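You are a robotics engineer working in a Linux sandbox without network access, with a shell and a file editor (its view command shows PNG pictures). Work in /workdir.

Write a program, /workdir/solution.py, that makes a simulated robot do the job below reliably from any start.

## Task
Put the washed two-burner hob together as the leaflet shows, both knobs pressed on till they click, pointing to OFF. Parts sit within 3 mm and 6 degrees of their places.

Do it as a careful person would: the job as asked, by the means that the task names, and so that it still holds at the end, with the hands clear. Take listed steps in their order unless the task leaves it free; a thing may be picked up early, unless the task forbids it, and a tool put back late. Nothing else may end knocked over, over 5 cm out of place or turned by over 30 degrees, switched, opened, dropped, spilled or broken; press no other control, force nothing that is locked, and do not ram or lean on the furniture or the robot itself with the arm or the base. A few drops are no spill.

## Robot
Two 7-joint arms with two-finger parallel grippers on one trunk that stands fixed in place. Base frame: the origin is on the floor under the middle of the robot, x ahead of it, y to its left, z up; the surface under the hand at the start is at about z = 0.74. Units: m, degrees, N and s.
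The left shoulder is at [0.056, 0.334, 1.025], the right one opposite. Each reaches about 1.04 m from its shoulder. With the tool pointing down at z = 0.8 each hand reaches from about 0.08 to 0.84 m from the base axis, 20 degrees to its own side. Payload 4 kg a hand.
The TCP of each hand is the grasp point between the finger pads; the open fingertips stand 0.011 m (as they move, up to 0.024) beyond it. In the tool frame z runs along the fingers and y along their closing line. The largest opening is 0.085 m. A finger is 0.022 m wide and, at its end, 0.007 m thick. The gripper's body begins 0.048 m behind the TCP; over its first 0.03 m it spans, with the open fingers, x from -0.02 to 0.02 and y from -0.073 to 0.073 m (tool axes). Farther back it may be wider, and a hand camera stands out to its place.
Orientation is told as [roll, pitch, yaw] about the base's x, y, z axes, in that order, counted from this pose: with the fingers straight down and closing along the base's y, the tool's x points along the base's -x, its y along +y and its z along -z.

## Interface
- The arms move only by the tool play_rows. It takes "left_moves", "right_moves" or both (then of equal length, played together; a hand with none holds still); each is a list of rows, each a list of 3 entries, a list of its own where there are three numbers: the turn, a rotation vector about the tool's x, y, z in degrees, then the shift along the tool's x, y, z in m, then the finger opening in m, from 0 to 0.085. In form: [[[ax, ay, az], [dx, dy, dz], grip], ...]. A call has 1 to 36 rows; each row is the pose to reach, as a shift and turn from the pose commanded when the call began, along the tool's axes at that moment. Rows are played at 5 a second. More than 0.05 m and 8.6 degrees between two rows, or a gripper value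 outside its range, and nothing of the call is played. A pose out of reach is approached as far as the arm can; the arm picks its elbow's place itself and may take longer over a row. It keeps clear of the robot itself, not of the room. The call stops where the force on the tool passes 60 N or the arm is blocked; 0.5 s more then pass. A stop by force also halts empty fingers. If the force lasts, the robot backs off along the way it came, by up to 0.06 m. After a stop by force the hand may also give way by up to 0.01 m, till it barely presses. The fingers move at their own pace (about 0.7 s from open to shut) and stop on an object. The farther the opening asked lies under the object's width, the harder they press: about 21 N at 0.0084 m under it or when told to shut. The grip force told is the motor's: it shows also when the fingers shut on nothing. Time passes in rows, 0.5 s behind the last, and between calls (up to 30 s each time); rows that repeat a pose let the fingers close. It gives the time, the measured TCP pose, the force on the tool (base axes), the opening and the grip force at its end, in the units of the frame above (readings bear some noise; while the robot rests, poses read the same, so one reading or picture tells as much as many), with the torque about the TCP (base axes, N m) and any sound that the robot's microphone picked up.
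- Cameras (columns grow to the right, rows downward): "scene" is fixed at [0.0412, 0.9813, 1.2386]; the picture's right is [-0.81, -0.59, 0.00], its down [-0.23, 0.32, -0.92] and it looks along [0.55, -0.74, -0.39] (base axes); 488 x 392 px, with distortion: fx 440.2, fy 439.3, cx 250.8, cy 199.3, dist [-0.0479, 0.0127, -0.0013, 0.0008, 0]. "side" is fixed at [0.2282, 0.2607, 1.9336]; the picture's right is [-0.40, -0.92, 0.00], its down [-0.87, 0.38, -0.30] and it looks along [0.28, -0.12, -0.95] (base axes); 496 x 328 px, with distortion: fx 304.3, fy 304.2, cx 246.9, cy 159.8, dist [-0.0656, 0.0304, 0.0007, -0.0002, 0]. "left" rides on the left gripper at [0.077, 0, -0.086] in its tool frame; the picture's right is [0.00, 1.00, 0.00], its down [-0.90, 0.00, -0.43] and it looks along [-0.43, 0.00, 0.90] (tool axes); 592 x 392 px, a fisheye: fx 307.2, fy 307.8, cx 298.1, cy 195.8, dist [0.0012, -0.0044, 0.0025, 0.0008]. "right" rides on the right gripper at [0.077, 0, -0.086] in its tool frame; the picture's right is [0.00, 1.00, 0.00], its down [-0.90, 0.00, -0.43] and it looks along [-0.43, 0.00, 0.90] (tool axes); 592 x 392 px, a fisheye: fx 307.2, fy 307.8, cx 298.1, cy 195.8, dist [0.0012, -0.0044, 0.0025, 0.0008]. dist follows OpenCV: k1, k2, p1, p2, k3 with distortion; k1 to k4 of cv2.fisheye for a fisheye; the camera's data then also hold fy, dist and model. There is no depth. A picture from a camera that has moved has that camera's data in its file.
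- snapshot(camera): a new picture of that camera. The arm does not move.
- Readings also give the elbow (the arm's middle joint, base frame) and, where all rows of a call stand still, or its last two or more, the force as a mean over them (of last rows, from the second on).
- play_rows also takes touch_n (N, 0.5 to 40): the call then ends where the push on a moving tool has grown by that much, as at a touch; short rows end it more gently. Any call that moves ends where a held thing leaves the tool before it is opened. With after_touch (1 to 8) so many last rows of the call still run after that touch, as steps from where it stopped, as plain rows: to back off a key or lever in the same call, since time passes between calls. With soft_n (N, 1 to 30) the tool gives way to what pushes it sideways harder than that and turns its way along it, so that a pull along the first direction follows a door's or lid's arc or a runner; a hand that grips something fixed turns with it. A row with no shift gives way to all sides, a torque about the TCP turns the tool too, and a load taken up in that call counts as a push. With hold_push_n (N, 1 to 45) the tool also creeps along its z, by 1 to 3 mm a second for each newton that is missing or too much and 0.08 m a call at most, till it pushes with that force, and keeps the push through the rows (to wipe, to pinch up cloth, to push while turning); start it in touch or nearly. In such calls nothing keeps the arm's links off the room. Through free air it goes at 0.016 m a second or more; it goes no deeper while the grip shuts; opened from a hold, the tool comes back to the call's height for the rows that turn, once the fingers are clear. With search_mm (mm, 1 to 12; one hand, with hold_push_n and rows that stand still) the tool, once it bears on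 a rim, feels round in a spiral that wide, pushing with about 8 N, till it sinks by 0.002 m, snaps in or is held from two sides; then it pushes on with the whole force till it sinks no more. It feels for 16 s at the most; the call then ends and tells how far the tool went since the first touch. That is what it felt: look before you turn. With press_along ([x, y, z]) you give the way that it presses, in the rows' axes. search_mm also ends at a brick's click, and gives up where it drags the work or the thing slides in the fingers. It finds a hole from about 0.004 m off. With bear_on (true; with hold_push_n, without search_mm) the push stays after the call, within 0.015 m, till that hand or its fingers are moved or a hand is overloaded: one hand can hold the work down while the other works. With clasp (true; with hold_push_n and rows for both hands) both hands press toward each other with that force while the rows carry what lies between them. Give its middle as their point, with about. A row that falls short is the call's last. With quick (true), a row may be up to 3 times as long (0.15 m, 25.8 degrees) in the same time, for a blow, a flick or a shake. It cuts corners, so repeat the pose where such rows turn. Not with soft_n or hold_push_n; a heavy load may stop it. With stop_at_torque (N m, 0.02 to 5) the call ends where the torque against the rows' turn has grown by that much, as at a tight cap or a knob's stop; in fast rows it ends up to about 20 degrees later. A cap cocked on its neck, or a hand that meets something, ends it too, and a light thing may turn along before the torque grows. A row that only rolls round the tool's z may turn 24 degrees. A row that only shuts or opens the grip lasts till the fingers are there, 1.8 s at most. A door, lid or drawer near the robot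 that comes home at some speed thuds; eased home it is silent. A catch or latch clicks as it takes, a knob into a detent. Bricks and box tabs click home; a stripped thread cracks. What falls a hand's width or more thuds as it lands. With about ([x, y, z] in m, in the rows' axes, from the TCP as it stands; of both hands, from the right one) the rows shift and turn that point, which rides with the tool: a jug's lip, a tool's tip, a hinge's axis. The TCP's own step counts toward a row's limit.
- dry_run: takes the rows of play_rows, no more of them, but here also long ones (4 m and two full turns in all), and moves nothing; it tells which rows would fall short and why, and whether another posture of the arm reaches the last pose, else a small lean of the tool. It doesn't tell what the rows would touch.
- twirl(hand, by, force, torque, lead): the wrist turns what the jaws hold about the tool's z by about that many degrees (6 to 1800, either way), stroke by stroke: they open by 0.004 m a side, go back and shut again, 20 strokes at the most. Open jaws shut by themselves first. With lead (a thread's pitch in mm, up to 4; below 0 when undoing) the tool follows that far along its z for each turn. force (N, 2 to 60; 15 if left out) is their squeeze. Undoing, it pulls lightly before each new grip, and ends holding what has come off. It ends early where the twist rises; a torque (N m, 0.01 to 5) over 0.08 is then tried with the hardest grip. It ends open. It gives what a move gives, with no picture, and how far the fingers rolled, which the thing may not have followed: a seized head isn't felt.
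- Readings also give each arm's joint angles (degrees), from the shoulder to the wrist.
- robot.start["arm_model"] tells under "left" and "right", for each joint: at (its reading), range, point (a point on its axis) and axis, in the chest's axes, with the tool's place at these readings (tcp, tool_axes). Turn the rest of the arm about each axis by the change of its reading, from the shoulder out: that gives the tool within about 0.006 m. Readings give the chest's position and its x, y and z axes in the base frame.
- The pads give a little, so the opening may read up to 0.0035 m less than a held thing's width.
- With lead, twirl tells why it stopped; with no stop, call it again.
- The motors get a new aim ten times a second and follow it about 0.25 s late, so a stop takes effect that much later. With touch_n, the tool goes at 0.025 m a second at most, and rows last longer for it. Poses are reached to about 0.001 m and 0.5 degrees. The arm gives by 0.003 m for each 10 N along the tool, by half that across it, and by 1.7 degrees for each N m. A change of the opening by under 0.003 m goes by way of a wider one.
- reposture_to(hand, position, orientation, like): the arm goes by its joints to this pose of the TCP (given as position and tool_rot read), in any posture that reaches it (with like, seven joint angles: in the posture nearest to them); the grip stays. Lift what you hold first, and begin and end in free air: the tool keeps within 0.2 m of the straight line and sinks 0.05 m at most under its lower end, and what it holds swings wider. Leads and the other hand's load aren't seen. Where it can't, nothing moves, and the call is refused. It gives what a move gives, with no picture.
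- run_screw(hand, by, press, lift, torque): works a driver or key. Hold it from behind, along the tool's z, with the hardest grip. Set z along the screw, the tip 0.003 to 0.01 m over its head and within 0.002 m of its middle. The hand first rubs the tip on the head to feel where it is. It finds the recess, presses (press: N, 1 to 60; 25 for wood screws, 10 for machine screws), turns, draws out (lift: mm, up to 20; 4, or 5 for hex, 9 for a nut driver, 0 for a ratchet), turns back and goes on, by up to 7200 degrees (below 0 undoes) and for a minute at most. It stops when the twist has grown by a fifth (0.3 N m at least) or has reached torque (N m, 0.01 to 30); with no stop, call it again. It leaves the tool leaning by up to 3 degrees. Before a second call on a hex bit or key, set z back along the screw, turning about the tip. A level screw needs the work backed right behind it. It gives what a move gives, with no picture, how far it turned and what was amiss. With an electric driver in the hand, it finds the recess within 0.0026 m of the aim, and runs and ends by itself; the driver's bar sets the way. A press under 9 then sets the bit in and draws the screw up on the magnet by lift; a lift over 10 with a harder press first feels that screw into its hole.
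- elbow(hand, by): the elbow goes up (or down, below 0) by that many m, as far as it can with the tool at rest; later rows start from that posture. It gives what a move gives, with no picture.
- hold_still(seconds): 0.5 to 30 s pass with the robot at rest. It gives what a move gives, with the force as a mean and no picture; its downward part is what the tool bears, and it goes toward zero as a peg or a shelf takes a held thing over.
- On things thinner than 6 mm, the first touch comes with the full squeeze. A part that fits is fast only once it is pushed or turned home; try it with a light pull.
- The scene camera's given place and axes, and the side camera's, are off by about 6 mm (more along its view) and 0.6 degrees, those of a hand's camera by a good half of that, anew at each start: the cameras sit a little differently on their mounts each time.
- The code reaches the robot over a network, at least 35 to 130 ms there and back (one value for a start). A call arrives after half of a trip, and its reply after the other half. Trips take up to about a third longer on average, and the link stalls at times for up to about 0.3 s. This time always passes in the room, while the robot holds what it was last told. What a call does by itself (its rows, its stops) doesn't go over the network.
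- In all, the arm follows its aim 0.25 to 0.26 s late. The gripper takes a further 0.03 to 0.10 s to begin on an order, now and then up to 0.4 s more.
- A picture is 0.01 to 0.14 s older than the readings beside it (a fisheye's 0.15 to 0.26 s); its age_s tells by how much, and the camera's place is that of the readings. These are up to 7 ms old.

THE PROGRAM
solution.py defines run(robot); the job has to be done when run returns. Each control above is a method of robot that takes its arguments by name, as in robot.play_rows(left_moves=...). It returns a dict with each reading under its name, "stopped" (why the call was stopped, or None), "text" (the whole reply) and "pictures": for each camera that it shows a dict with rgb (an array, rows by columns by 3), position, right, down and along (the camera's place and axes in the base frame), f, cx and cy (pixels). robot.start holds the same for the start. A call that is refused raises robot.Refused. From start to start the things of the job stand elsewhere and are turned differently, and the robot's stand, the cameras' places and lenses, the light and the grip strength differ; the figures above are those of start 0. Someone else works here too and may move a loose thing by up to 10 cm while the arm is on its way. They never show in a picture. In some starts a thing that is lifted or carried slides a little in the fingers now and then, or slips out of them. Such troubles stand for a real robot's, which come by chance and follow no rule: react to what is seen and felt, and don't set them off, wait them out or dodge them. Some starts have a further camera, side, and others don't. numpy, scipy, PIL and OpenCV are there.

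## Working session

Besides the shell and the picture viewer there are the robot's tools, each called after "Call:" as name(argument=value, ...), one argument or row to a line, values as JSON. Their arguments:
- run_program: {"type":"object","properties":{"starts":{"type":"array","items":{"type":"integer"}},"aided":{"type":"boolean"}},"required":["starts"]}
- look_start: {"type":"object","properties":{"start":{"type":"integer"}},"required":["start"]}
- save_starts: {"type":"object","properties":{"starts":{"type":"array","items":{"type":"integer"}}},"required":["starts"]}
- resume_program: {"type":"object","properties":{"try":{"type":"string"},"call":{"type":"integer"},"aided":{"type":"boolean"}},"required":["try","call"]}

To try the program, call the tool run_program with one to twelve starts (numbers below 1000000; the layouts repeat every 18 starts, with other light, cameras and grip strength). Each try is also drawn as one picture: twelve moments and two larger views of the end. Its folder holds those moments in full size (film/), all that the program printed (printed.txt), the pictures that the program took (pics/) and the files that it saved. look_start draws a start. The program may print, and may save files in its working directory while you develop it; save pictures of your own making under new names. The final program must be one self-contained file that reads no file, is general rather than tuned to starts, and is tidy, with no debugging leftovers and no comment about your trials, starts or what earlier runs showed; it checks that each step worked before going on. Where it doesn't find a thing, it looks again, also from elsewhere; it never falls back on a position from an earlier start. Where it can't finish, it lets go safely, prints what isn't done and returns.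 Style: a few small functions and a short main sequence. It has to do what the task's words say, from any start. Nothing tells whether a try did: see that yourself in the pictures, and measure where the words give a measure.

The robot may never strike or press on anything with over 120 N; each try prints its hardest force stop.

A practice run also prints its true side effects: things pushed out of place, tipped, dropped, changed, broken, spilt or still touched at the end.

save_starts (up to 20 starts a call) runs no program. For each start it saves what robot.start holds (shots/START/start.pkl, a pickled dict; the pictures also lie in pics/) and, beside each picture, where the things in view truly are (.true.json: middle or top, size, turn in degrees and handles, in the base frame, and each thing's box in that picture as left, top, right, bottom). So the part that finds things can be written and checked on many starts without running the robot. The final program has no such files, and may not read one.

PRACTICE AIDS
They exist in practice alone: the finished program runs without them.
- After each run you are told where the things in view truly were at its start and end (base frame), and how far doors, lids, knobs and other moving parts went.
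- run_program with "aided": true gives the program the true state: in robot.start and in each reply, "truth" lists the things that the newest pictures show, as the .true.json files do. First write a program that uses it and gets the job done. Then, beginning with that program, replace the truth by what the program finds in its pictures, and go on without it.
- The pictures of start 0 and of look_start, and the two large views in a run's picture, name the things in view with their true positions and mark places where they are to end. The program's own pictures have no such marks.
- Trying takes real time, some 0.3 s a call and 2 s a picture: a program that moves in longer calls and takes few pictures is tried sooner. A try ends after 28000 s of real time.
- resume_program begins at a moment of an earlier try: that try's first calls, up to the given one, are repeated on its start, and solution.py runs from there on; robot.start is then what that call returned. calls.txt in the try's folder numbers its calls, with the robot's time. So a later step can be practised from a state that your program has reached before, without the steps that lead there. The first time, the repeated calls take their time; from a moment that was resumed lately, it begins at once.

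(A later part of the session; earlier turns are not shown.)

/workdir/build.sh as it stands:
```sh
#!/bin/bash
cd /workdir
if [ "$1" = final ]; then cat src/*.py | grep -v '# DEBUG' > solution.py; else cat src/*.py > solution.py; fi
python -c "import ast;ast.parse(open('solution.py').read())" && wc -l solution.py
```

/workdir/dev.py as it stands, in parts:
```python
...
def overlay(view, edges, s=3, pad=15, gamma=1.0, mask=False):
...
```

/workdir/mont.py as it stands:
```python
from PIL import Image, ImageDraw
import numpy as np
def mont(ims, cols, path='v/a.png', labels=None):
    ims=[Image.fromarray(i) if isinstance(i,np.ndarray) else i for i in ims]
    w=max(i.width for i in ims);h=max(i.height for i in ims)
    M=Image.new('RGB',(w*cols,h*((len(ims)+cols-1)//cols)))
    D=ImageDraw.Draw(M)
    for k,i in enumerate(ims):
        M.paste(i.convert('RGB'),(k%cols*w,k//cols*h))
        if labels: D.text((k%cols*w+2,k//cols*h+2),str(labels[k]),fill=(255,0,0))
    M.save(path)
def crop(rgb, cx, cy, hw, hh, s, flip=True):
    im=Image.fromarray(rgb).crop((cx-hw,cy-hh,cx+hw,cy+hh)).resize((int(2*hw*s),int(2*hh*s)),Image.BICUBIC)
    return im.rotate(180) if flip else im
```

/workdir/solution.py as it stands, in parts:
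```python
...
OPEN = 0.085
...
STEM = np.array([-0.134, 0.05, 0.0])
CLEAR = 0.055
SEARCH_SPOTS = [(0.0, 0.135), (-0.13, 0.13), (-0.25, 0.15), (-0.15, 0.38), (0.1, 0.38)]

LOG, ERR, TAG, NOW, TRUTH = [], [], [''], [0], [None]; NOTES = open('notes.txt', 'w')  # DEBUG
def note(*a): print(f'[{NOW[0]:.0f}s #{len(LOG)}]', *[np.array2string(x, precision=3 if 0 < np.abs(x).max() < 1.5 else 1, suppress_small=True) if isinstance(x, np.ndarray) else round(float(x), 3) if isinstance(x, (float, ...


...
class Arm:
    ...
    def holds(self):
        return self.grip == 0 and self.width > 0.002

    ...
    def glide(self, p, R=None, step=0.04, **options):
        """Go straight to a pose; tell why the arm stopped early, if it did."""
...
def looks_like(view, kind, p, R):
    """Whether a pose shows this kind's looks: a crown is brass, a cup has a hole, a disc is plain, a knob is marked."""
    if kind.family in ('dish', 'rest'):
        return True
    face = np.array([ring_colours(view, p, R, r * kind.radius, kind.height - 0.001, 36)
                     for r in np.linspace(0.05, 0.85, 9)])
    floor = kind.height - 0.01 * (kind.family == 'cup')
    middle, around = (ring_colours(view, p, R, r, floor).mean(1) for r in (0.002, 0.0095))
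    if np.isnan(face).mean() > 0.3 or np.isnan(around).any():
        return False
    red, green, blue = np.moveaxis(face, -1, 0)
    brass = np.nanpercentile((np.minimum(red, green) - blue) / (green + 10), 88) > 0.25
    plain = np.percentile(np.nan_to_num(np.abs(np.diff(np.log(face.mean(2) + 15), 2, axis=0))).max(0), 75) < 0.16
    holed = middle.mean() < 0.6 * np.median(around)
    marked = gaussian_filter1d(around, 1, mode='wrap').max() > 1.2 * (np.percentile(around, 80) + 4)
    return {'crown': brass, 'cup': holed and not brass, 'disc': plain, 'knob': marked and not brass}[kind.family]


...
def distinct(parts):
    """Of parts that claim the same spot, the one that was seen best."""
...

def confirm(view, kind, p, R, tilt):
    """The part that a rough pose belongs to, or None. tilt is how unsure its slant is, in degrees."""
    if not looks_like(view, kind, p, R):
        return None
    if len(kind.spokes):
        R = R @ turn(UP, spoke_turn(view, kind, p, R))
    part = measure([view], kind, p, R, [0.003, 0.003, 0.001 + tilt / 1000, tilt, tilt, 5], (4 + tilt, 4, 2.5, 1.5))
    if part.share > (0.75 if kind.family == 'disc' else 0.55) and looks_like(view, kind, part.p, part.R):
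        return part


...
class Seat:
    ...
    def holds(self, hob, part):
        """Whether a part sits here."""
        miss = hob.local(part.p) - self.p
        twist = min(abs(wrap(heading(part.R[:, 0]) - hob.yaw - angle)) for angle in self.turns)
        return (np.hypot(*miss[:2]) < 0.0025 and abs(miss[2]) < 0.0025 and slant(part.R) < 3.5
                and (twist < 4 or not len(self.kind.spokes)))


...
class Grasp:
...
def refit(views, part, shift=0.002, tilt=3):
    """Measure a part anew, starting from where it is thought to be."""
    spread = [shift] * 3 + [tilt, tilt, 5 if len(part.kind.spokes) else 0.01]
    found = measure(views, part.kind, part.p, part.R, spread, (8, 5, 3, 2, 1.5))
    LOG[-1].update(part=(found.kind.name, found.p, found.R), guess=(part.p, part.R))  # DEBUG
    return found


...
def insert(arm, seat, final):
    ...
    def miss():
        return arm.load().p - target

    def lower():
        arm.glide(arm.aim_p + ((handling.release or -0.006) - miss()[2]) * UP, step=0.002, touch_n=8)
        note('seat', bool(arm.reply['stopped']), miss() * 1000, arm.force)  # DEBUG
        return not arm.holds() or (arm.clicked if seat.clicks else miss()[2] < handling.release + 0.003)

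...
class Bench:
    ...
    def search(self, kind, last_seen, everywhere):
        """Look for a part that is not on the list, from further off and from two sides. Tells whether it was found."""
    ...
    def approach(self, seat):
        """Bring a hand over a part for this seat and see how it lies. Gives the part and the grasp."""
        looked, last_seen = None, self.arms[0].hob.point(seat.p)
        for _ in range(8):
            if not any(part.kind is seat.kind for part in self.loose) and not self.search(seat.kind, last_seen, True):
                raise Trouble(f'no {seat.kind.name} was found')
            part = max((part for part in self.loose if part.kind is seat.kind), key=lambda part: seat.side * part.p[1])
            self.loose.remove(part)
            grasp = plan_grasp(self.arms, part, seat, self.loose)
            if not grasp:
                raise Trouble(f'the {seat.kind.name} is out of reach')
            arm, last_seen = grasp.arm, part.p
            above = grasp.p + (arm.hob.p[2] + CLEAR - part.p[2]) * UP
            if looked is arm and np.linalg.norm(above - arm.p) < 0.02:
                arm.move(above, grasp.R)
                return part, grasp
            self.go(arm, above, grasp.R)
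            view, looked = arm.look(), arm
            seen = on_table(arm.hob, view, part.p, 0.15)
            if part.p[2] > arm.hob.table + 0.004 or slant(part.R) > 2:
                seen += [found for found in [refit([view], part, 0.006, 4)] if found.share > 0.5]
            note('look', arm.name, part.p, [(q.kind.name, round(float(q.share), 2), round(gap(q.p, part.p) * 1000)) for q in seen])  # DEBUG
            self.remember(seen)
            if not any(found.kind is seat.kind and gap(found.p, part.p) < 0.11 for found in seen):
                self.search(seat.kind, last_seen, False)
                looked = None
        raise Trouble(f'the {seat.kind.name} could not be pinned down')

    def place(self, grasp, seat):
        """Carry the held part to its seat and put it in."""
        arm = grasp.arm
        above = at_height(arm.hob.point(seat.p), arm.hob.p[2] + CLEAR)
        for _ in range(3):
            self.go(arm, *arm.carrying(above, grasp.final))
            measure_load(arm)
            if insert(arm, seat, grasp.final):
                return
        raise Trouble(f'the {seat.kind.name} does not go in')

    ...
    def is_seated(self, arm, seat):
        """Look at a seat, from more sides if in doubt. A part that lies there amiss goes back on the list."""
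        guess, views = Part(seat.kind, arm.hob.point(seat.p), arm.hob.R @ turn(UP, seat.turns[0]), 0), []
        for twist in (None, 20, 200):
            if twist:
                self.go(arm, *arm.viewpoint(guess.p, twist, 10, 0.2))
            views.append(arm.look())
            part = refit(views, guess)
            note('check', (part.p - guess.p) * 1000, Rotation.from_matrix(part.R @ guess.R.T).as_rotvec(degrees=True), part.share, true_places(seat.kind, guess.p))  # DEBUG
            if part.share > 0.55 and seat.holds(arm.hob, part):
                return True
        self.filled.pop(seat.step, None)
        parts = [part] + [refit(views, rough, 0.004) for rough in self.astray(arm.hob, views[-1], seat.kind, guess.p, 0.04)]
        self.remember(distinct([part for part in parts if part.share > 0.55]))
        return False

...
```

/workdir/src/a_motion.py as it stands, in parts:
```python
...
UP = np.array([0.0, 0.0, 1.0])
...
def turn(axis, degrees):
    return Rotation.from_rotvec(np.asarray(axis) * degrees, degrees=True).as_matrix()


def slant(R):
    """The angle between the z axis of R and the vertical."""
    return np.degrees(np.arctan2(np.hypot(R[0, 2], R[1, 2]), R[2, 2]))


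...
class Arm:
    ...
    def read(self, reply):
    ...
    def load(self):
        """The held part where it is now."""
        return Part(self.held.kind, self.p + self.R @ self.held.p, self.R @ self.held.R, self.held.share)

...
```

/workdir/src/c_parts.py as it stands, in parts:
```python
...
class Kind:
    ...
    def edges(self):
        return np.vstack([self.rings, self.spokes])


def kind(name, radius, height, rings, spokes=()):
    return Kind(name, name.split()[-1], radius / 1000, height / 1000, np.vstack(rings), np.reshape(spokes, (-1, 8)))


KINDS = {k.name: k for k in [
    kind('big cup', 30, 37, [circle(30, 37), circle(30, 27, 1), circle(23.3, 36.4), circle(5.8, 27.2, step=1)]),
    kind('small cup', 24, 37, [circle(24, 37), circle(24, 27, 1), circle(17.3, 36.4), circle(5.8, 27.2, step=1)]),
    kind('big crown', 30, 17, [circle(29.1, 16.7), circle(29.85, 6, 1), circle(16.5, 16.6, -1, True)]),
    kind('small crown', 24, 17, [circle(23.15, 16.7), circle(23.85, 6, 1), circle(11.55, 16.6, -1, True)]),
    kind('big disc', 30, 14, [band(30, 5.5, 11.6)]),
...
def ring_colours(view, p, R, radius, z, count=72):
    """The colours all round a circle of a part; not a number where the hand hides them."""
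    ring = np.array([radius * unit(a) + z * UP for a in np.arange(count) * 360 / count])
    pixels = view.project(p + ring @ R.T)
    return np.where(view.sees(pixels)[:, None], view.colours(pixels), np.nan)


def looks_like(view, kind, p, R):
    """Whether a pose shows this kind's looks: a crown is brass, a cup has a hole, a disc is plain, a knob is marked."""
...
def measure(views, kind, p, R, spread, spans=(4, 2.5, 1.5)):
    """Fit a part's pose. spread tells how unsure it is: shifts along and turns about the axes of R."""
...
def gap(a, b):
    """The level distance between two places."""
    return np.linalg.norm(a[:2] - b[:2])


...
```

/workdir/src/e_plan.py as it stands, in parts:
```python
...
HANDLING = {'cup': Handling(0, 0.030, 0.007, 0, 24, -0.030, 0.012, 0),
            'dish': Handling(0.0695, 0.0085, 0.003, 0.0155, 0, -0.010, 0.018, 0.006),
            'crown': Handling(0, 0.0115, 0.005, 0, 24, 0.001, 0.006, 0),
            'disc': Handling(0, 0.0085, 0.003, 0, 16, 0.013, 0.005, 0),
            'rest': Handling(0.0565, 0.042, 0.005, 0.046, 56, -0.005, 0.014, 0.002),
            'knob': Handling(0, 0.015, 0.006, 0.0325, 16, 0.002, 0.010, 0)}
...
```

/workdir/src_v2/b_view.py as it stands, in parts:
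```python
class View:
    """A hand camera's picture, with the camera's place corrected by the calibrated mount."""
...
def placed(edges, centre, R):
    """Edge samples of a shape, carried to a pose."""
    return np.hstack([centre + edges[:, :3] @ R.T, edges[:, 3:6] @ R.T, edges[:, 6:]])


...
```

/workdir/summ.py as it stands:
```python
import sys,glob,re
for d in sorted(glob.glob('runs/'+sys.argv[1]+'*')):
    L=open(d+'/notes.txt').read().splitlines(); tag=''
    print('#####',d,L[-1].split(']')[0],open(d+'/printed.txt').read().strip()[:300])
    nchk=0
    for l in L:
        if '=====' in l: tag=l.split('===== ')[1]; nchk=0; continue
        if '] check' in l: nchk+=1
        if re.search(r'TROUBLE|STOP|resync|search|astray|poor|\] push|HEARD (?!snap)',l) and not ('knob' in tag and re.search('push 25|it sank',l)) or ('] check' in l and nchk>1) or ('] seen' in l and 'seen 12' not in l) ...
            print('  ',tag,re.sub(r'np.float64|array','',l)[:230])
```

```bash
cd /workdir && cat > ov2.py <<'EOF'
exec(open('dev.py').read())
# usage: ov2.py run:idx ...
ims=[];labs=[];C={}
for a in sys.argv[1:]:
    d,i=a.split(':'); 
    if d not in C: C[d]=pickle.load(open(f'runs/{d}/log.pkl','rb'))
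    s=C[d][int(i)-1]; v=View(s,s['mount'])
    if 'part' in s:
        n,p,R=s['part']; ims.append(overlay(v,placed(KINDS[n].edges,p,R),s=380,pad=14,gamma=0.7))
        print(a,n,p,round(slant(R),1),[(t['centre'],t['foot_top_z'],t['tilt']) for t in s['truth'] or [] if n.split()[-1] in t['name'] and gap(np.array(t['centre']),p)<0.08])
    else: ims.append(cv2.resize(s['rgb'],None,fx=0.64,fy=0.64,interpolation=cv2.INTER_AREA))
    labs.append(a)
mont(ims,min(3,len(ims)),labels=labs)
EOF
python ov2.py 022_start13:64 022_start13:66 022_start8:80 022_start17:42 022_start7:42 022_start8:35 022_start9:33 022_start6:29 022_start12:71
```

```text
022_start13:64 big disc [0.639 0.308 0.817] 3.9 [([0.639, 0.307, 0.826], [0.819, 0.833], 0)]
022_start13:66 big disc [0.639 0.31  0.831] 25.9 [([0.639, 0.307, 0.826], [0.819, 0.833], 0)]
022_start8:80 small disc [ 0.693 -0.113  0.818] 5.6 [([0.692, -0.112, 0.826], [0.819, 0.833], 0)]
022_start17:42 big crown [0.64  0.208 0.825] 1.7 [([0.641, 0.208, 0.833], [0.824, 0.842], 1)]
022_start7:42 big crown [0.692 0.208 0.825] 1.9 [([0.691, 0.208, 0.834], [0.825, 0.842], 1)]
022_start8:35 dish [ 0.612 -0.361  0.779] 3.2 [([0.611, -0.361, 0.779], [0.764, 0.795], 5)]
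022_start9:33 dish [0.641 0.107 0.86 ] 2.6 [([0.64, 0.108, 0.863], [0.85, 0.876], 4)]
022_start6:29 dish [0.446 0.49  0.775] 3.7 [([0.446, 0.491, 0.782], [0.77, 0.794], 3)]
022_start12:71 rest [ 0.64  -0.112  0.828] 0.1 [([0.641, -0.112, 0.846], [0.814, 0.878], 5)]
```

View /workdir/v/a.png

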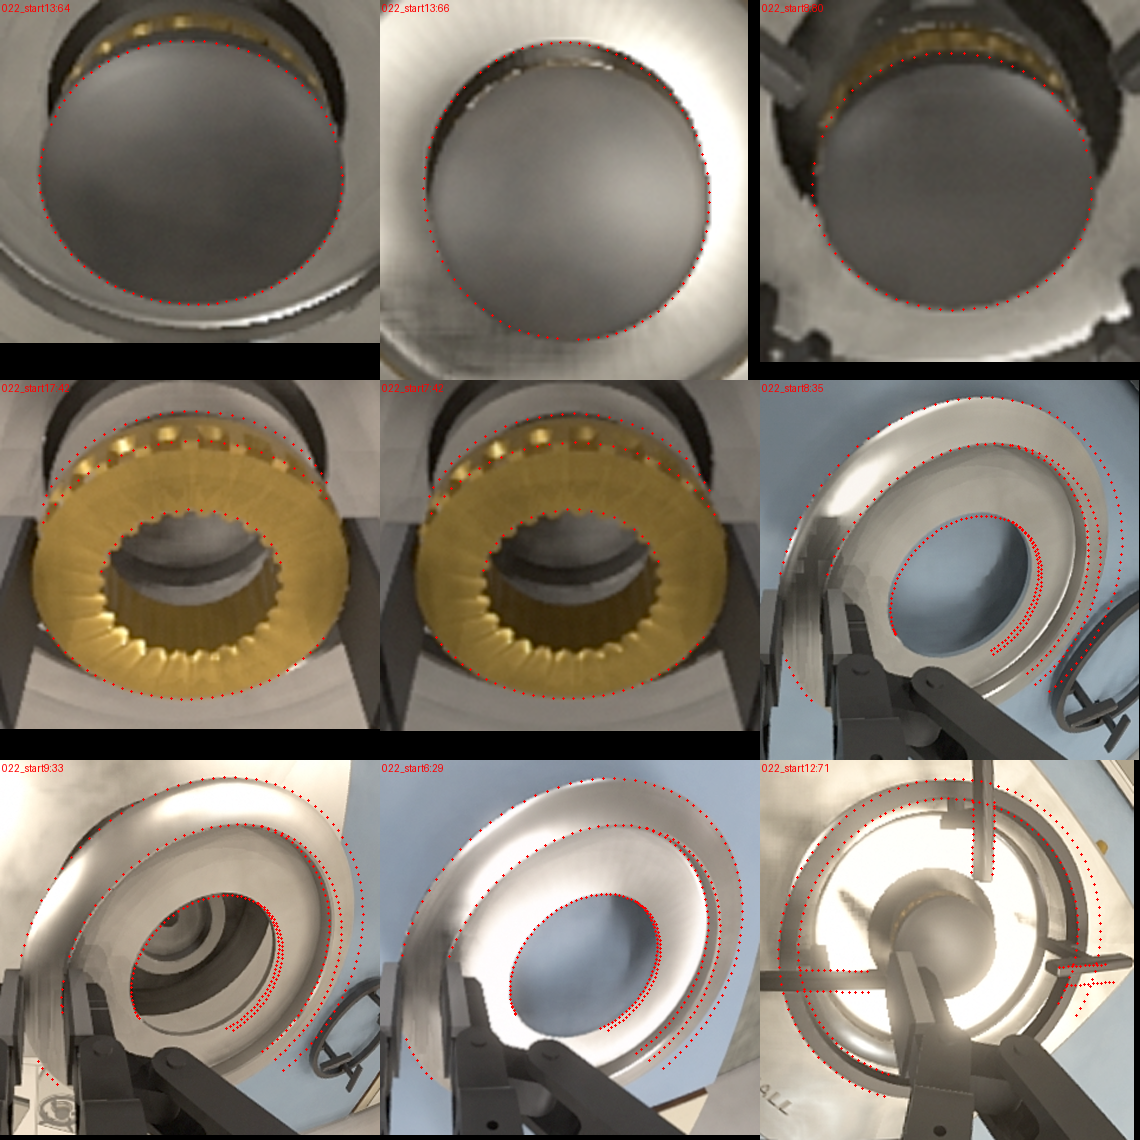

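```bash
cd /workdir && cat > t17.py <<'EOF'
exec(open('dev.py').read())
rows=[]
for d in sorted(glob.glob('runs/022_*')):
    L=pickle.load(open(d+'/log.pkl','rb'))
    for i,s in enumerate(L):
        if 'part' not in s or not s.get('truth'): continue
        n,p,R=s['part']; gp,gR=s['guess']
        T=[t for t in s['truth'] if all(w in t['name'] for w in n.split()) and gap(np.array(t['centre']),gp)<0.008]
        if not T: continue
        sit='seat' if s['width']>0.08 and gp[2]>0.76 else 'near' if gp[2]<0.75 else 'hand'
        rows.append(dict(d=d,i=i+1,s=s,n=n,p=p,R=R,gp=gp,gR=gR,t=T[0],sit=sit))
pickle.dump(rows,open('fits.pkl','wb'))
for n,k in KINDS.items():
    for sit in ('near','hand','seat'):
        o=[]
        for r in rows:
            if r['n']!=n or r['sit']!=sit: continue
            v=View(r['s'],r['s']['mount']); t=r['t']
            f=measure([v],k,r['p'],r['R'],[1e-5]*3+[1e-3]*3,(1.5,))
            c=r['p']+r['R'][:,2]*k.height/2
            o.append((f.share,gap(c,np.array(t['centre']))*1000,(c[2]-t['centre'][2])*1000,abs(slant(r['R'])-t['tilt'])))
        o=np.array(o)
        print(f'{n:12s}{sit} n={len(o)} share min {o[:,0].min():.2f} p10 {np.percentile(o[:,0],10):.2f} med {np.median(o[:,0]):.2f} | xy med {np.median(o[:,1]):.1f} max {o[:,1].max():.1f} | z {np.median(o[:,2]):.1f} [{o[:,2].min():.1f},{o[:,2].max():.1f}] | tilt med {np.median(o[:,3]):.1f} p90 {np.percentile(o[:,3],90):.1f} max {o[:,3].max():.1f}')
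EOF
python t17.py
```

```text
big cup     near n=13 share min 0.73 p10 0.75 med 0.78 | xy med 1.3 max 1.9 | z -1.0 [-1.4,0.2] | tilt med 0.0 p90 0.0 max 0.0
big cup     hand n=24 share min 0.69 p10 0.73 med 0.77 | xy med 1.4 max 2.4 | z -0.7 [-2.0,0.3] | tilt med 0.4 p90 0.7 max 0.8
big cup     seat n=12 share min 0.77 p10 0.79 med 0.83 | xy med 1.4 max 2.0 | z -0.6 [-1.3,0.4] | tilt med 0.3 p90 0.5 max 0.7
small cup   near n=12 share min 0.55 p10 0.72 med 0.88 | xy med 0.7 max 1.5 | z 1.4 [0.0,2.7] | tilt med 0.0 p90 0.0 max 0.0
small cup   hand n=24 share min 0.61 p10 0.65 med 0.71 | xy med 0.8 max 2.3 | z 0.6 [-0.9,1.9] | tilt med 0.4 p90 0.6 max 0.7
small cup   seat n=12 share min 0.77 p10 0.79 med 0.86 | xy med 0.9 max 1.4 | z 1.3 [-0.2,2.0] | tilt med 0.4 p90 1.0 max 1.2
big crown   near n=13 share min 0.73 p10 0.73 med 0.81 | xy med 1.2 max 2.0 | z -0.6 [-1.8,0.2] | tilt med 0.0 p90 0.0 max 0.0
big crown   hand n=26 share min 0.59 p10 0.73 med 0.84 | xy med 1.2 max 2.6 | z -0.5 [-1.5,0.7] | tilt med 0.5 p90 0.9 max 1.1
big crown   seat n=12 share min 0.70 p10 0.71 med 0.75 | xy med 1.1 max 2.1 | z -0.4 [-1.8,0.7] | tilt med 0.4 p90 1.1 max 1.7
small crown near n=12 share min 0.53 p10 0.71 med 0.79 | xy med 0.8 max 1.4 | z 0.6 [-1.2,1.4] | tilt med 0.0 p90 0.0 max 0.0
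small crown hand n=24 share min 0.73 p10 0.75 med 0.85 | xy med 0.9 max 2.9 | z 1.2 [-0.4,2.4] | tilt med 0.6 p90 0.8 max 0.9
small crown seat n=13 share min 0.63 p10 0.67 med 0.74 | xy med 0.8 max 3.4 | z 0.7 [-0.8,2.9] | tilt med 0.4 p90 1.0 max 3.0
big disc    near n=12 share min 0.72 p10 0.97 med 0.98 | xy med 1.1 max 2.0 | z -1.3 [-1.9,-0.2] | tilt med 0.0 p90 0.0 max 0.0
big disc    hand n=26 share min 0.85 p10 0.87 med 0.94 | xy med 1.2 max 3.3 | z -1.4 [-2.5,-0.2] | tilt med 0.7 p90 2.6 max 3.3
big disc    seat n=36 share min 0.44 p10 0.70 med 0.91 | xy med 1.2 max 4.4 | z -0.9 [-2.6,10.9] | tilt med 0.7 p90 5.3 max 25.9
small disc  near n=12 share min 0.65 p10 0.85 med 0.97 | xy med 0.7 max 1.5 | z 0.3 [-0.6,1.3] | tilt med 0.0 p90 0.0 max 0.0
small disc  hand n=24 share min 0.73 p10 0.76 med 0.94 | xy med 1.0 max 1.6 | z 0.4 [-0.9,1.5] | tilt med 0.7 p90 1.7 max 2.7
small disc  seat n=36 share min 0.74 p10 0.78 med 0.88 | xy med 1.0 max 2.6 | z -0.3 [-3.0,2.0] | tilt med 0.8 p90 5.6 max 5.9
dish        near n=29 share min 0.53 p10 0.72 med 0.79 | xy med 1.0 max 1.9 | z 0.6 [-1.3,1.7] | tilt med 0.0 p90 0.1 max 0.1
dish        hand n=77 share min 0.38 p10 0.67 med 0.73 | xy med 1.0 max 2.0 | z -0.1 [-1.9,6.0] | tilt med 0.4 p90 0.7 max 1.8
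dish        seat n=24 share min 0.60 p10 0.62 med 0.68 | xy med 1.1 max 1.6 | z -0.7 [-2.2,1.6] | tilt med 0.7 p90 1.2 max 1.5
rest        near n=25 share min 0.47 p10 0.78 med 0.84 | xy med 0.9 max 2.0 | z -0.9 [-3.0,0.5] | tilt med 0.1 p90 0.2 max 0.3
rest        hand n=51 share min 0.59 p10 0.74 med 0.82 | xy med 1.0 max 2.2 | z -0.8 [-2.6,4.7] | tilt med 0.2 p90 0.7 max 4.9
rest        seat n=52 share min 0.58 p10 0.61 med 0.72 | xy med 1.0 max 2.4 | z -1.0 [-3.2,0.6] | tilt med 0.3 p90 0.6 max 1.6
knob        near n=24 share min 0.70 p10 0.81 med 0.91 | xy med 1.2 max 2.4 | z -0.6 [-1.7,1.7] | tilt med 0.0 p90 0.0 max 0.0
knob        hand n=48 share min 0.81 p10 0.84 med 0.95 | xy med 1.1 max 2.2 | z -0.7 [-2.1,1.7] | tilt med 0.3 p90 0.5 max 0.7
knob        seat n=48 share min 0.80 p10 0.88 med 0.92 | xy med 1.0 max 2.1 | z -0.2 [-2.0,2.7] | tilt med 0.3 p90 0.7 max 1.0
```

```bash
cd /workdir && cat > t18.py <<'EOF'
exec(open('dev.py').read())
rows=pickle.load(open('fits.pkl','rb'))
for n,k in KINDS.items():
    rs=[r for r in rows if r['n']==n and r['sit']=='seat']
    ll=[looks_like(View(r['s'],r['s']['mount']),k,r['gp'],r['gR']) for r in rs]
    print(n,'looks',sum(ll),len(ll))
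    if 'disc' in n:
      for spans in ((8,5,3,2,1.5),(4,2.5,1.5)):
        o=[]
        for r in rs:
            v=View(r['s'],r['s']['mount'])
            f=measure([v],k,r['gp'],r['gR'],[0.002]*3+[0.1,0.1,0.01],spans)
            o.append((f.share,gap(f.p,r['gp'])*1000,(f.p[2]-r['gp'][2])*1000,slant(f.R)))
        o=np.array(o); print(spans,np.percentile(o,[0,10,50,90,100],axis=0).T.round(2).tolist())
# wrong hypotheses: the next part is absent
order=list(HANDLING)
for n,k in KINDS.items():
    if k.family in('rest','knob'): continue
    fam=order[order.index(k.family)+1]; o=[]
    for r in [r for r in rows if r['n']==n and r['sit']=='seat' and 'inspect' not in r['s']['tag']][:12]:
        size='big' if 'left' in r['s']['tag'] else 'small'
        k2=KINDS.get(fam) or KINDS[size+' '+fam]
        v=View(r['s'],r['s']['mount']); p=r['gp']+(HANDLING[fam].seat-HANDLING[k.family].seat)*UP
        t=0.1 if fam=='disc' else 3
        f=measure([v],k2,p,turn(UP,45),[0.002]*3+[t,t,5 if fam=='rest' else .01],(8,5,3,2,1.5))
        o.append(f'{f.share:.2f}/{gap(f.p,p)*1000:.0f}/{(f.p[2]-p[2])*1000:.0f}/{slant(f.R):.0f}')
    print('absent',fam,'over',n,*o)
EOF
python t18.py
```

```text
big cup looks 7 12
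small cup looks 10 12
big crown looks 12 12
small crown looks 13 13
big disc looks 36 36
(8, 5, 3, 2, 1.5) [[0.57, 0.7, 0.91, 0.94, 0.96], [0.09, 0.3, 0.7, 1.33, 2.2], [-4.05, -0.17, 0.43, 1.49, 2.83], [0.0, 0.0, 0.01, 0.03, 24.5]]
(4, 2.5, 1.5) [[0.6, 0.74, 0.91, 0.94, 0.96], [0.1, 0.25, 0.68, 1.42, 2.18], [-4.02, -1.11, 0.4, 1.1, 1.71], [0.0, 0.0, 0.01, 0.03, 24.5]]
small disc looks 36 36
(8, 5, 3, 2, 1.5) [[0.49, 0.68, 0.89, 0.93, 0.94], [0.2, 0.4, 0.72, 1.32, 2.65], [-3.99, -1.11, 0.11, 0.8, 3.08], [0.0, 0.0, 0.0, 0.01, 0.01]]
(4, 2.5, 1.5) [[0.58, 0.7, 0.89, 0.93, 0.94], [0.17, 0.32, 0.7, 1.25, 1.85], [-4.03, -1.1, 0.11, 0.53, 1.49], [0.0, 0.0, 0.0, 0.01, 0.01]]
dish looks 24 24
rest looks 52 52
knob looks 48 48
absent dish over big cup 0.43/3/7/0 0.37/4/6/0 0.38/3/6/0 0.37/4/6/0 0.39/3/6/0 0.45/4/6/0 0.39/4/6/0 0.37/3/7/0 0.38/4/7/0 0.38/4/7/0 0.39/4/6/0 0.45/4/6/0
absent dish over small cup 0.35/4/6/0 0.38/5/6/0 0.40/4/6/0 0.39/4/6/0 0.39/4/6/0 0.33/3/6/0 0.36/4/6/0 0.32/5/6/0 0.39/4/6/0 0.36/5/6/0 0.37/4/6/0 0.36/4/7/0
absent disc over big crown 0.61/1/3/0 0.46/3/-4/0 0.64/3/-11/0 0.58/2/-3/0 0.44/3/-4/0 0.46/2/-4/0 0.41/2/-5/0 0.49/2/4/0 0.77/4/-12/0 0.46/2/-2/0 0.77/4/-12/0 0.46/3/-4/0
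absent disc over small crown 0.35/1/-6/0 0.62/4/-4/0 0.69/2/-3/0 0.56/3/-3/0 0.61/2/-9/0 0.49/1/-7/0 0.60/2/-9/0 0.47/3/-4/0 0.68/2/-1/0 0.54/1/-8/0 0.67/3/-4/0 0.71/4/-4/0
absent rest over big disc 0.41/1/-4/4 0.41/2/-2/1 0.39/3/-8/1 0.39/1/-3/4 0.37/2/-5/3 0.34/1/-5/2 0.41/1/-5/4 0.33/2/-3/2 0.42/0/-2/4 0.43/3/-8/1 0.40/2/-1/3 0.40/3/0/3
absent rest over small disc 0.35/0/-2/3 0.44/2/-2/2 0.43/2/-5/3 0.52/3/1/1 0.40/3/-8/1 0.37/1/-1/4 0.31/3/1/3 0.42/3/-8/1 0.44/2/-5/3 0.39/3/-7/1 0.39/3/-1/3 0.39/2/-2/2
absent crown over dish 0.61/1/-3/5 0.57/0/-2/4 0.50/2/2/2 0.63/1/-3/4 0.56/2/-2/4 0.57/1/-2/4 0.59/1/-2/4 0.55/1/-2/4 0.45/1/1/4 0.56/0/-2/4 0.54/1/-2/3 0.51/0/-5/10
```

```bash
cd /workdir && cat t6.py | head -40; cat > t19.py <<'EOF'
exec(open('dev.py').read())
rows=pickle.load(open('fits.pkl','rb'))
ims=[];labs=[]
for r in [r for r in rows if 'cup' in r['n'] and r['sit']=='seat'][:12]:
    v=View(r['s'],r['s']['mount']); k=KINDS[r['n']]
    m,a=(ring_colours(v,r['p'],r['R'],q,0.027).mean(1) for q in (0.002,0.0095))
    ims.append(overlay(v,placed(k.edges[::8],r['p'],r['R']),s=200,pad=8,gamma=0.8)); labs.append(f"{m.mean()/np.median(a):.2f}")
mont(ims,6,labels=labs)
EOF
python t19.py
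```

```text
exec(open('dev.py').read())
import time
from collections import defaultdict
D=datasets(); C=pickle.load(open('cal.pkl','rb'))
good=defaultdict(list); 
for run,d in D.items():
  TP=truth_parts(d['truth'])
  hob=np.array([t for t in d['truth'] if 'hob' in t['name']][0]['centre'])
  allowed=lambda p: p[0]<hob[0]-0.15 or abs(p[1]-hob[1])>0.27
  allf=[]; t0=time.time()
  for key,s in d.items():
    if key=='truth' or (run,s['arm']) not in C: continue
    if 'survey' not in key and 'thing' not in s: continue
    v=View(s,np.array(C[run,s['arm']][:6]) )
    if 'survey' in key:
      F=find_parts(v,list(KINDS.values()),np.array([s['tcp'][0]+0.03,s['tcp'][1],0.74]),0.3,allowed); allf+=F
    else:
      F=find_parts(v,list(KINDS.values()),at_height(s['thing']['centre'],0.74),0.15,allowed)
      if not any(f.kind.name==kname(s['thing']['name']) and gap(f.p,np.array(s['thing']['centre']))<0.005 for f in F): print('MISSED',run,key)
    for f in F:
        n,q,t=min(TP,key=lambda t:np.linalg.norm(t[1]-f.p)); dd=np.linalg.norm(q-f.p)
        if n==f.kind.name and dd<0.008: good[n,'survey' in key].append([f.share,dd*1000,(heading(f.R[:,0])-t['yaw'])%90-45 if n=='rest' else wrap(heading(f.R[:,0])-t['yaw']-90) if n=='knob' else 0])
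        else: print('false',run,key,f.kind.name,round(f.share,2),n,round(dd*1000))
  F=distinct(allf)
  print(run,len(F),[n for n,q,t in TP if not any(f.kind.name==n and gap(f.p,q)<0.006 for f in F)],round(time.time()-t0))
for k,g in sorted(good.items()): print(k,len(g),np.percentile(g,[0,50,100],axis=0).T.round(2).tolist())
```

View /workdir/v/a.png

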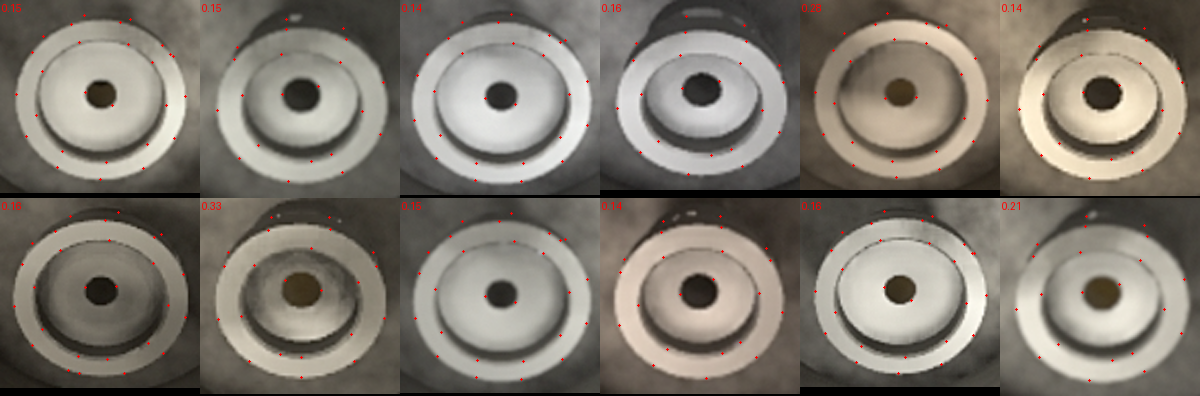

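```bash
cd /workdir && cat > t20.py <<'EOF'
exec(open('dev.py').read())
rows=pickle.load(open('fits.pkl','rb'))
def feats(view,kind,p,R):
    face = np.array([ring_colours(view, p, R, r * kind.radius, kind.height - 0.001, 36) for r in np.linspace(0.05, 0.85, 9)])
    floor = kind.height - 0.01 * (kind.family == 'cup')
    middle, around = (ring_colours(view, p, R, r, floor).mean(1) for r in (0.002, 0.0095))
    red, green, blue = np.moveaxis(face[4:], -1, 0)
    return (np.isnan(face).mean(), np.nanpercentile((np.minimum(red, green) - blue) / (green + 10), 80),
     np.percentile(np.nan_to_num(np.abs(np.diff(np.log(face.mean(2) + 15), 2, axis=0))).max(0), 75),
     middle.mean() / np.median(around), gaussian_filter1d(around, 1, mode='wrap').max() / (np.percentile(around, 80) + 4))
print('nan brass plain hole mark')
for fam in ('cup','crown','disc','knob'):
    o=np.array([feats(View(r['s'],r['s']['mount']),KINDS[r['n']],r['p'],r['R']) for r in rows if fam in r['n'] and slant(r['R'])<10])
    print(fam,len(o),np.nanpercentile(o,[0,2,50,98,100],axis=0).T.round(2).tolist())
S=[(2,1.5,1.5),(8,5,3,2,1.5),(16,11,8,5,3,2,1.5)]
for fam in HANDLING:
  for sit in ('near','hand','seat'):
    o=[]
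    for r in rows:
        if fam not in r['n'] or r['sit']!=sit or slant(r['gR'])>10: continue
        v=View(r['s'],r['s']['mount']);k=KINDS[r['n']]; t=0.1 if sit=='near' or (sit=='seat' and fam=='disc') else 3
        F=[measure([v],k,r['gp'],r['gR'],[0.002]*3+[t,t,5 if len(k.spokes) else .01],sp) for sp in S]
        def e(f):
            c=f.p+f.R[:,2]*k.height/2; return f.share,np.linalg.norm(c-r['t']['centre'])*1000,abs(slant(f.R)-r['t']['tilt'])
        o.append([*e(F[1]),*e(max(F[:2],key=lambda f:f.share)),*e(max(F,key=lambda f:f.share))])
    o=np.array(o); print(fam,sit,' | '.join(f'{o[:,j].min():.2f} {o[:,j+1].max():.1f} {o[:,j+2].max():.1f}' for j in (0,3,6)),flush=True)
EOF
time python t20.py
```

```text
nan brass plain hole mark
cup 97 [[0.0, 0.0, 0.0, 0.02, 0.02], [0.01, 0.03, 0.11, 0.18, 0.19], [0.62, 0.87, 1.17, 1.71, 1.77], [0.11, 0.12, 0.21, 0.48, 0.62], [0.98, 0.99, 1.01, 1.12, 1.21]]
crown 100 [[0.0, 0.0, 0.0, 0.02, 0.02], [0.43, 0.54, 0.58, 0.62, 0.62], [0.52, 0.72, 1.03, 1.36, 1.44], [0.32, 0.37, 1.15, 2.28, 2.43], [0.97, 0.98, 1.19, 2.15, 2.36]]
disc 145 [[0.0, 0.0, 0.0, 0.01, 0.01], [-0.02, -0.01, 0.08, 0.15, 0.16], [0.04, 0.04, 0.07, 0.16, 0.23], [0.89, 0.93, 1.05, 1.17, 1.18], [0.92, 0.94, 1.01, 1.09, 1.12]]
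knob 120 [[0.0, 0.0, 0.0, 0.04, 0.04], [-0.05, -0.04, 0.06, 0.15, 0.16], [0.27, 0.31, 0.55, 0.93, 1.0], [1.09, 1.15, 1.63, 2.12, 2.22], [1.16, 1.29, 2.75, 4.12, 4.22]]
cup near 0.75 2.4 0.0 | 0.75 2.4 0.0 | 0.75 2.4 0.0
cup hand 0.61 2.7 0.8 | 0.61 2.7 0.8 | 0.61 2.7 0.8
cup seat 0.77 2.2 1.2 | 0.77 2.2 1.2 | 0.77 2.2 1.2
dish near 0.72 2.4 0.1 | 0.72 2.4 0.1 | 0.72 2.4 0.1
dish hand 0.39 6.1 1.8 | 0.39 6.1 3.5 | 0.61 2.4 1.2
dish seat 0.60 2.5 1.5 | 0.60 2.5 1.5 | 0.60 2.5 1.5
crown near 0.72 2.4 0.0 | 0.72 2.4 0.0 | 0.72 2.4 0.0
crown hand 0.59 2.9 1.1 | 0.72 2.9 0.9 | 0.72 2.9 0.9
crown seat 0.63 4.4 3.0 | 0.63 4.4 3.0 | 0.66 2.1 1.3
disc near 0.76 2.0 0.0 | 0.76 2.0 0.0 | 0.76 2.0 0.0
disc hand 0.71 4.2 3.3 | 0.73 4.2 3.3 | 0.73 4.2 3.4
disc seat 0.49 5.7 8.0 | 0.60 5.7 8.0 | 0.62 5.7 8.0
rest near 0.76 3.1 0.3 | 0.76 3.1 0.3 | 0.76 3.1 0.3
rest hand 0.59 4.9 4.9 | 0.59 4.9 4.9 | 0.72 3.2 0.9
rest seat 0.58 3.5 1.6 | 0.59 3.5 0.9 | 0.59 3.5 0.9
knob near 0.84 2.8 0.0 | 0.84 2.8 0.0 | 0.84 2.8 0.0
knob hand 0.81 2.7 0.7 | 0.81 2.7 0.7 | 0.81 2.7 0.7
knob seat 0.80 3.0 1.0 | 0.80 3.0 1.0 | 0.80 3.0 1.0
real	1m42.001s
user	1m36.320s
sys	0m4.317s
```

```bash
cd /workdir && cat > t21.py <<'EOF'
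exec(open('dev.py').read())
import json
rows=pickle.load(open('fits.pkl','rb'))
HC={}
for st in range(18):
    for f in glob.glob(f'shots/{st}/pics/*.true.json'):
        j=json.load(open(f)); j=j if isinstance(j,list) else j.get('things',j)
        for t in j:
            if 'two-burner' in t['name']: HC[st]=np.array(t['centre'])
for fam in HANDLING:
    o=[]
    for r in rows:
        if fam not in r['n'] or r['sit']!='seat' or slant(r['gR'])>1: continue
        hc=HC[int(r['d'].split('start')[1])%18]; side=1 if 'left' in r['s']['tag'] else -1
        nom=hc+([-0.114,0.05*side,0] if fam=='knob' else [0.02,0.135*side,0])
        tm=(np.array(r['t']['centre'])-nom)[:2]*1000; mm=(r['p']-r['gp'])[:2]*1000
        o.append((np.hypot(*tm),np.hypot(*mm),np.hypot(*(mm-tm)),*tm))
    o=np.array(o); print(fam,len(o),'true',np.percentile(o[:,0],[50,90,100]).round(1),'meas',np.percentile(o[:,1],[50,90,100]).round(1),'err',np.percentile(o[:,2],[50,90,100]).round(1),'mean',o[:,3:].mean(0).round(2))
EOF
python t21.py; grep -h -A2 'above' runs/022_start{1,5,10}/notes.txt | grep -v '^--' | awk '{$1="";$2="";print}' | cut -c1-90 | sed -n '25,30p;61,66p;100,112p'
```

```text
cup 24 true [0.5 1.  1.4] meas [0.5 0.8 1. ] err [0.5 0.9 1.1] mean [ 0.08 -0.04]
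dish 24 true [1.  1.4 2.2] meas [0.9 1.7 2. ] err [0.7 1.1 1.4] mean [0.12 0.  ]
crown 25 true [1.  1.4 1.4] meas [0.9 1.5 2.5] err [0.5 1.2 3.4] mean [ 0.76 -0.12]
disc 69 true [1.  1.4 2.2] meas [0.7 1.4 2.1] err [0.7 1.3 2.6] mean [ 0.26 -0.14]
rest 52 true [1.  2.2 2.2] meas [0.8 1.6 2.8] err [0.6 1.  2.8] mean [ 0.15 -0.23]
knob 48 true [0. 0. 0.] meas [0.4 0.6 0.9] err [0.4 0.6 0.9] mean [0. 0.]
  above [ 0.8 -0.3 18. ]
  seat False [ 1.236 -0.525 1.242] [ 0.5 -0.4 -2.2]
  check [ 1.1 -1.6 -1. ] [-0.693 0.43 -0.068] 0.605 [([0.692, 0.106], [0.801, 0.847], -89.
  above [ 0.8 0.2 16.4]
  seat False [0. 0. 2.6] [ 0.5 0.3 -2.6]
  check [ 0.585 0.93 -0.288] [-0.485 0.12 -0.215] 0.602 [([0.692, -0.161], [0.801, 0.847],
  above [-0.6 -0.1 16.8]
  seat False [-1. -1.4 2.2] [ 0.8 1. -2.3]
  check [-0.316 -1.432 -0.096] [-0.281 -0.04 -0.046] 0.716 [([0.64, 0.256], [0.801, 0.847]
  above [ 0.3 -0.8 17.1]
  seat False [-0.1 0.1 1.7] [-0.5 0.6 -2.5]
  check [-0.31 0.264 -0.262] [-0.09 -0.393 -0.25 ] 0.726 [([0.64, -0.013], [0.801, 0.847],
  above [ 0.8 0.3 16.9]
  seat False [ 1.2 -0.4 2.2] [-0.5 -0.7 -2.7]
  check [ 1.117 -1.129 -0.347] [ 0.001 0.297 -0.18 ] 0.731 [([0.692, -0.114], [0.801, 0.84
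  above [-0.5 -0.7 12.7]
  seat True [-0.5 -0.5 8.2] [-0.8 -0.6 0.3]
  HEARD snap
  above [ 0.2 -1.3 13.3]
  HEARD snap
  seat True [0.108 0.07 0.612] [-1.7 1.5 1.3]
```

```bash
cd /workdir && cat > ed.py <<'EOF'
def sub(f,a,b):
    s=open(f).read(); assert s.count(a)==1,(f,a,s.count(a)); open(f,'w').write(s.replace(a,b))
A,B,C,D,E,F=['src/'+n+'.py' for n in 'a_motion b_view c_parts d_hob e_plan f_job'.split()]
EOF
python - <<'EOF'
exec(open('/workdir/ed.py').read())
sub(C,"np.moveaxis(face, -1, 0)\n    brass = np.nanpercentile((np.minimum(red, green) - blue) / (green + 10), 88) > 0.25","np.moveaxis(face[4:], -1, 0)\n    brass = np.nanpercentile((np.minimum(red, green) - blue) / (green + 10), 80) > 0.3")
sub(C,"75) < 0.16","75) < 0.19")
sub(C,"< 0.6 * np.median","< 0.65 * np.median")
sub(F,"    found = measure(views, part.kind, part.p, part.R, spread, (8, 5, 3, 2, 1.5))\n",
"""    found = max((measure(views, part.kind, part.p, part.R, spread, SPANS[start:]) for start in (5, 2, 0)),
                key=lambda found: found.share)
""")
sub(A,"CLEAR = 0.055\n","CLEAR = 0.055\nSPANS = (16, 11, 8, 5, 3, 2, 1.5, 1.5)\n")
sub(F,"""        return not arm.holds() or (arm.clicked if""","""        for _ in range(3):
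            if handling.release and np.hypot(*miss()[:2]) > 0.0005:
                arm.glide(arm.aim_p - miss() * [1, 1, 0], touch_n=4)
        if handling.release: note('centred', miss() * 1000)  # DEBUG
        return not arm.holds() or (arm.clicked if""")
sub(F,"            part = refit(views, guess)\n","            part = refit(views, guess, tilt=0.1 if seat.kind.family == 'disc' else 3)\n")
sub(F,"            if part.share > 0.55 and seat.holds(arm.hob, part):","            if is_real(views[-1], part) and seat.holds(arm.hob, part):")
sub(F,"distinct([part for part in parts if part.share > 0.55])","distinct([part for part in parts if is_real(views[-1], part)])")
sub(F,"if found.share > 0.5]","if is_real(view, found)]")
sub(C,'''def confirm(view''','''def is_real(view, part):
    """Whether a fit has met a part of its kind, and not merely some edges."""
    return part.share > (0.7 if part.kind.family == 'disc' else 0.55) and looks_like(view, part.kind, part.p, part.R)


def confirm(view''')
sub(C,"""    if part.share > (0.75 if kind.family == 'disc' else 0.55) and looks_like(view, kind, part.p, part.R):
        return part
""","    return part if is_real(view, part) else None\n")
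sub(E,"< 0.0025 and abs","< 0.0022 and abs")
s=open('/workdir/summ.py').read().replace("or ('] check' in l and nchk>1)","or ('] check' in l and nchk>1 and '] check' in l)").replace("tag=l.split('===== ')[1]; nchk=0","tag=l.split('===== ')[1]; nchk=0")
EOF
cat > inject.py <<'EOF'


class Clumsy:
    """Development only: lets parts fall at random, to try out the recovery."""
    def __init__(self, robot, rate, families):
        self.r, self.rate, self.families, self.rng, self.count, self.width = robot, rate, families, np.random.default_rng(), {}, {}
    def __getattr__(self, name):
        return getattr(self.r, name)
    def play_rows(self, **kw):
        key = [k for k in kw if k.endswith('_moves')][0]; hand = key[:-6]; rows = kw[key]
        w = self.width.get(hand, 0)
        if len(kw) == 1 and rows[0][2] == 0 and len(rows) > 1 and 0.002 < w < 0.07 and self.count.get(TAG[0], 0) < 2 and TAG[0].split()[-1] in self.families:
            hits = np.flatnonzero(self.rng.random(len(rows)) < self.rate)
            if len(hits):
                k = int(hits[0]); self.count[TAG[0]] = self.count.get(TAG[0], 0) + 1
                rows = [[a, b, g if i < k else min(w + 0.02, OPEN)] for i, (a, b, g) in enumerate(rows[:k + 2])]
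                self.r.play_rows(**{key: rows})
                self.r.hold_still(seconds=1)
                reply = self.r.play_rows(**{key: [[[0, 0, 0], [0, 0, 0], 0]]})
                self.width[hand] = reply[hand + '_gripper_width']
                T = {}
                for cam in ('scene', 'side'):
                    try: T.update({(t['name'], tuple(t['centre'])): t for t in self.r.snapshot(camera=cam)['truth']})
                    except self.r.Refused: pass
                odd = [(t['name'], t['centre'], t['foot_top_z'][0], t['tilt']) for t in T.values() if 'hob' not in t['name'] and (t['tilt'] > 3 or all(x in t['name'] for x in TAG[0].split()[1:]) and gap(np.array(t['centre']), np.array(reply[hand + '_position'])) < 0.2)]
                note('INJECT', np.array(reply[hand + '_position']), odd)
                return dict(reply, stopped='stopped: the held thing left the tool; the commanded pose is now the measured one')
        reply = self.r.play_rows(**kw)
        self.width[hand] = reply[hand + '_gripper_width']
        return reply


_run = run
def run(robot):
    _run(Clumsy(robot, 0.025, ('cup', 'dish', 'crown', 'disc', 'rest', 'knob')))
EOF
cat > summ2.py <<'EOF'
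import sys,glob,re
from collections import Counter
for d in sorted(glob.glob('runs/'+sys.argv[1]+'*')):
    L=open(d+'/notes.txt').read().splitlines(); tag=''; c=Counter(); out=[]
    for l in L:
        if '=====' in l: tag=l.split('===== ')[1]; continue
        l=re.sub(r'np.float64|array','',l)
        if 'INJECT' in l:
            c['inj']+=1
            odd=eval(l[l.index('] [',l.index('INJECT'))+2:])
            if any(o[3]>3 for o in odd): out.append(f'{tag} {l.split("]")[0]}] fell: '+str([o for o in odd if o[3]>3]))
        elif 'TROUBLE' in l:
            if 'left the tool' in l: c['drop']+=1
            elif 'no longer' in l: c['moved']+=1
            else: out.append(tag+' '+l[:140])
        elif 'STOP' in l and not re.search('left the tool|it sank',l): out.append(tag+' '+l[:140])
        elif '] search' in l: c['search']+=1
        elif '] push' in l: c['push']+=1
        elif '] astray' in l: c['astray']+=1
        elif '] check' in l: c['check']+=1
        elif '] seen' in l and 'seen 12' not in l: out.append(l[:80])
    print('#####',d[5:],L[-1].split(']')[0],dict(c),open(d+'/printed.txt').read().strip().split('Not done')[0][:200])
    for o in out: print('    ',o[:230])
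EOF
./build.sh && python t6.py | grep -v "^('" | cut -c1-150; cat inject.py >> solution.py
```

```text
1045 solution.py
Still running in the background as job /tmp/bash_jobs.1000/c0ae1bf71040 (pid 4015).
```

```bash
cd /workdir && cat /tmp/bash_jobs.1000/c0ae1bf71040/stdout | tail -40; tail -5 /tmp/bash_jobs.1000/c0ae1bf71040/stderr; tail -3 solution.py; nproc
```

```text
1045 solution.py
008_start0 12 [] 113
false 008_start15 left_small flame crown_1_0 small cup 0.69 big cup 1
false 008_start15 right_survey1 small crown 0.59 big crown 8
008_start15 12 [] 115
false 009_start13 left_control knob_2_0 small crown 0.58 big crown 17
false 009_start13 right_survey1 small disc 0.71 small disc 136
009_start13 13 [] 122
009_start14 12 [] 130
009_start4 8 ['small cup', 'dish', 'small disc', 'rest'] 56
009_start6 12 [] 125
_run = run
def run(robot):
    _run(Clumsy(robot, 0.025, ('cup', 'dish', 'crown', 'disc', 'rest', 'knob')))
2
```

```bash
cd /workdir && python - <<'EOF'
import pickle
d=pickle.load(open('runs/009_start4/data.pkl','rb')); C=pickle.load(open('cal.pkl','rb'))
print([k for k in d if 'survey' in k], [k for k in C if k[0]=='009_start4'])
EOF
```

```text
['left_survey0', 'left_survey1', 'left_survey2', 'left_survey3', 'right_survey0', 'right_survey1', 'right_survey2', 'right_survey3'] [('009_start4', 'left')]
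```

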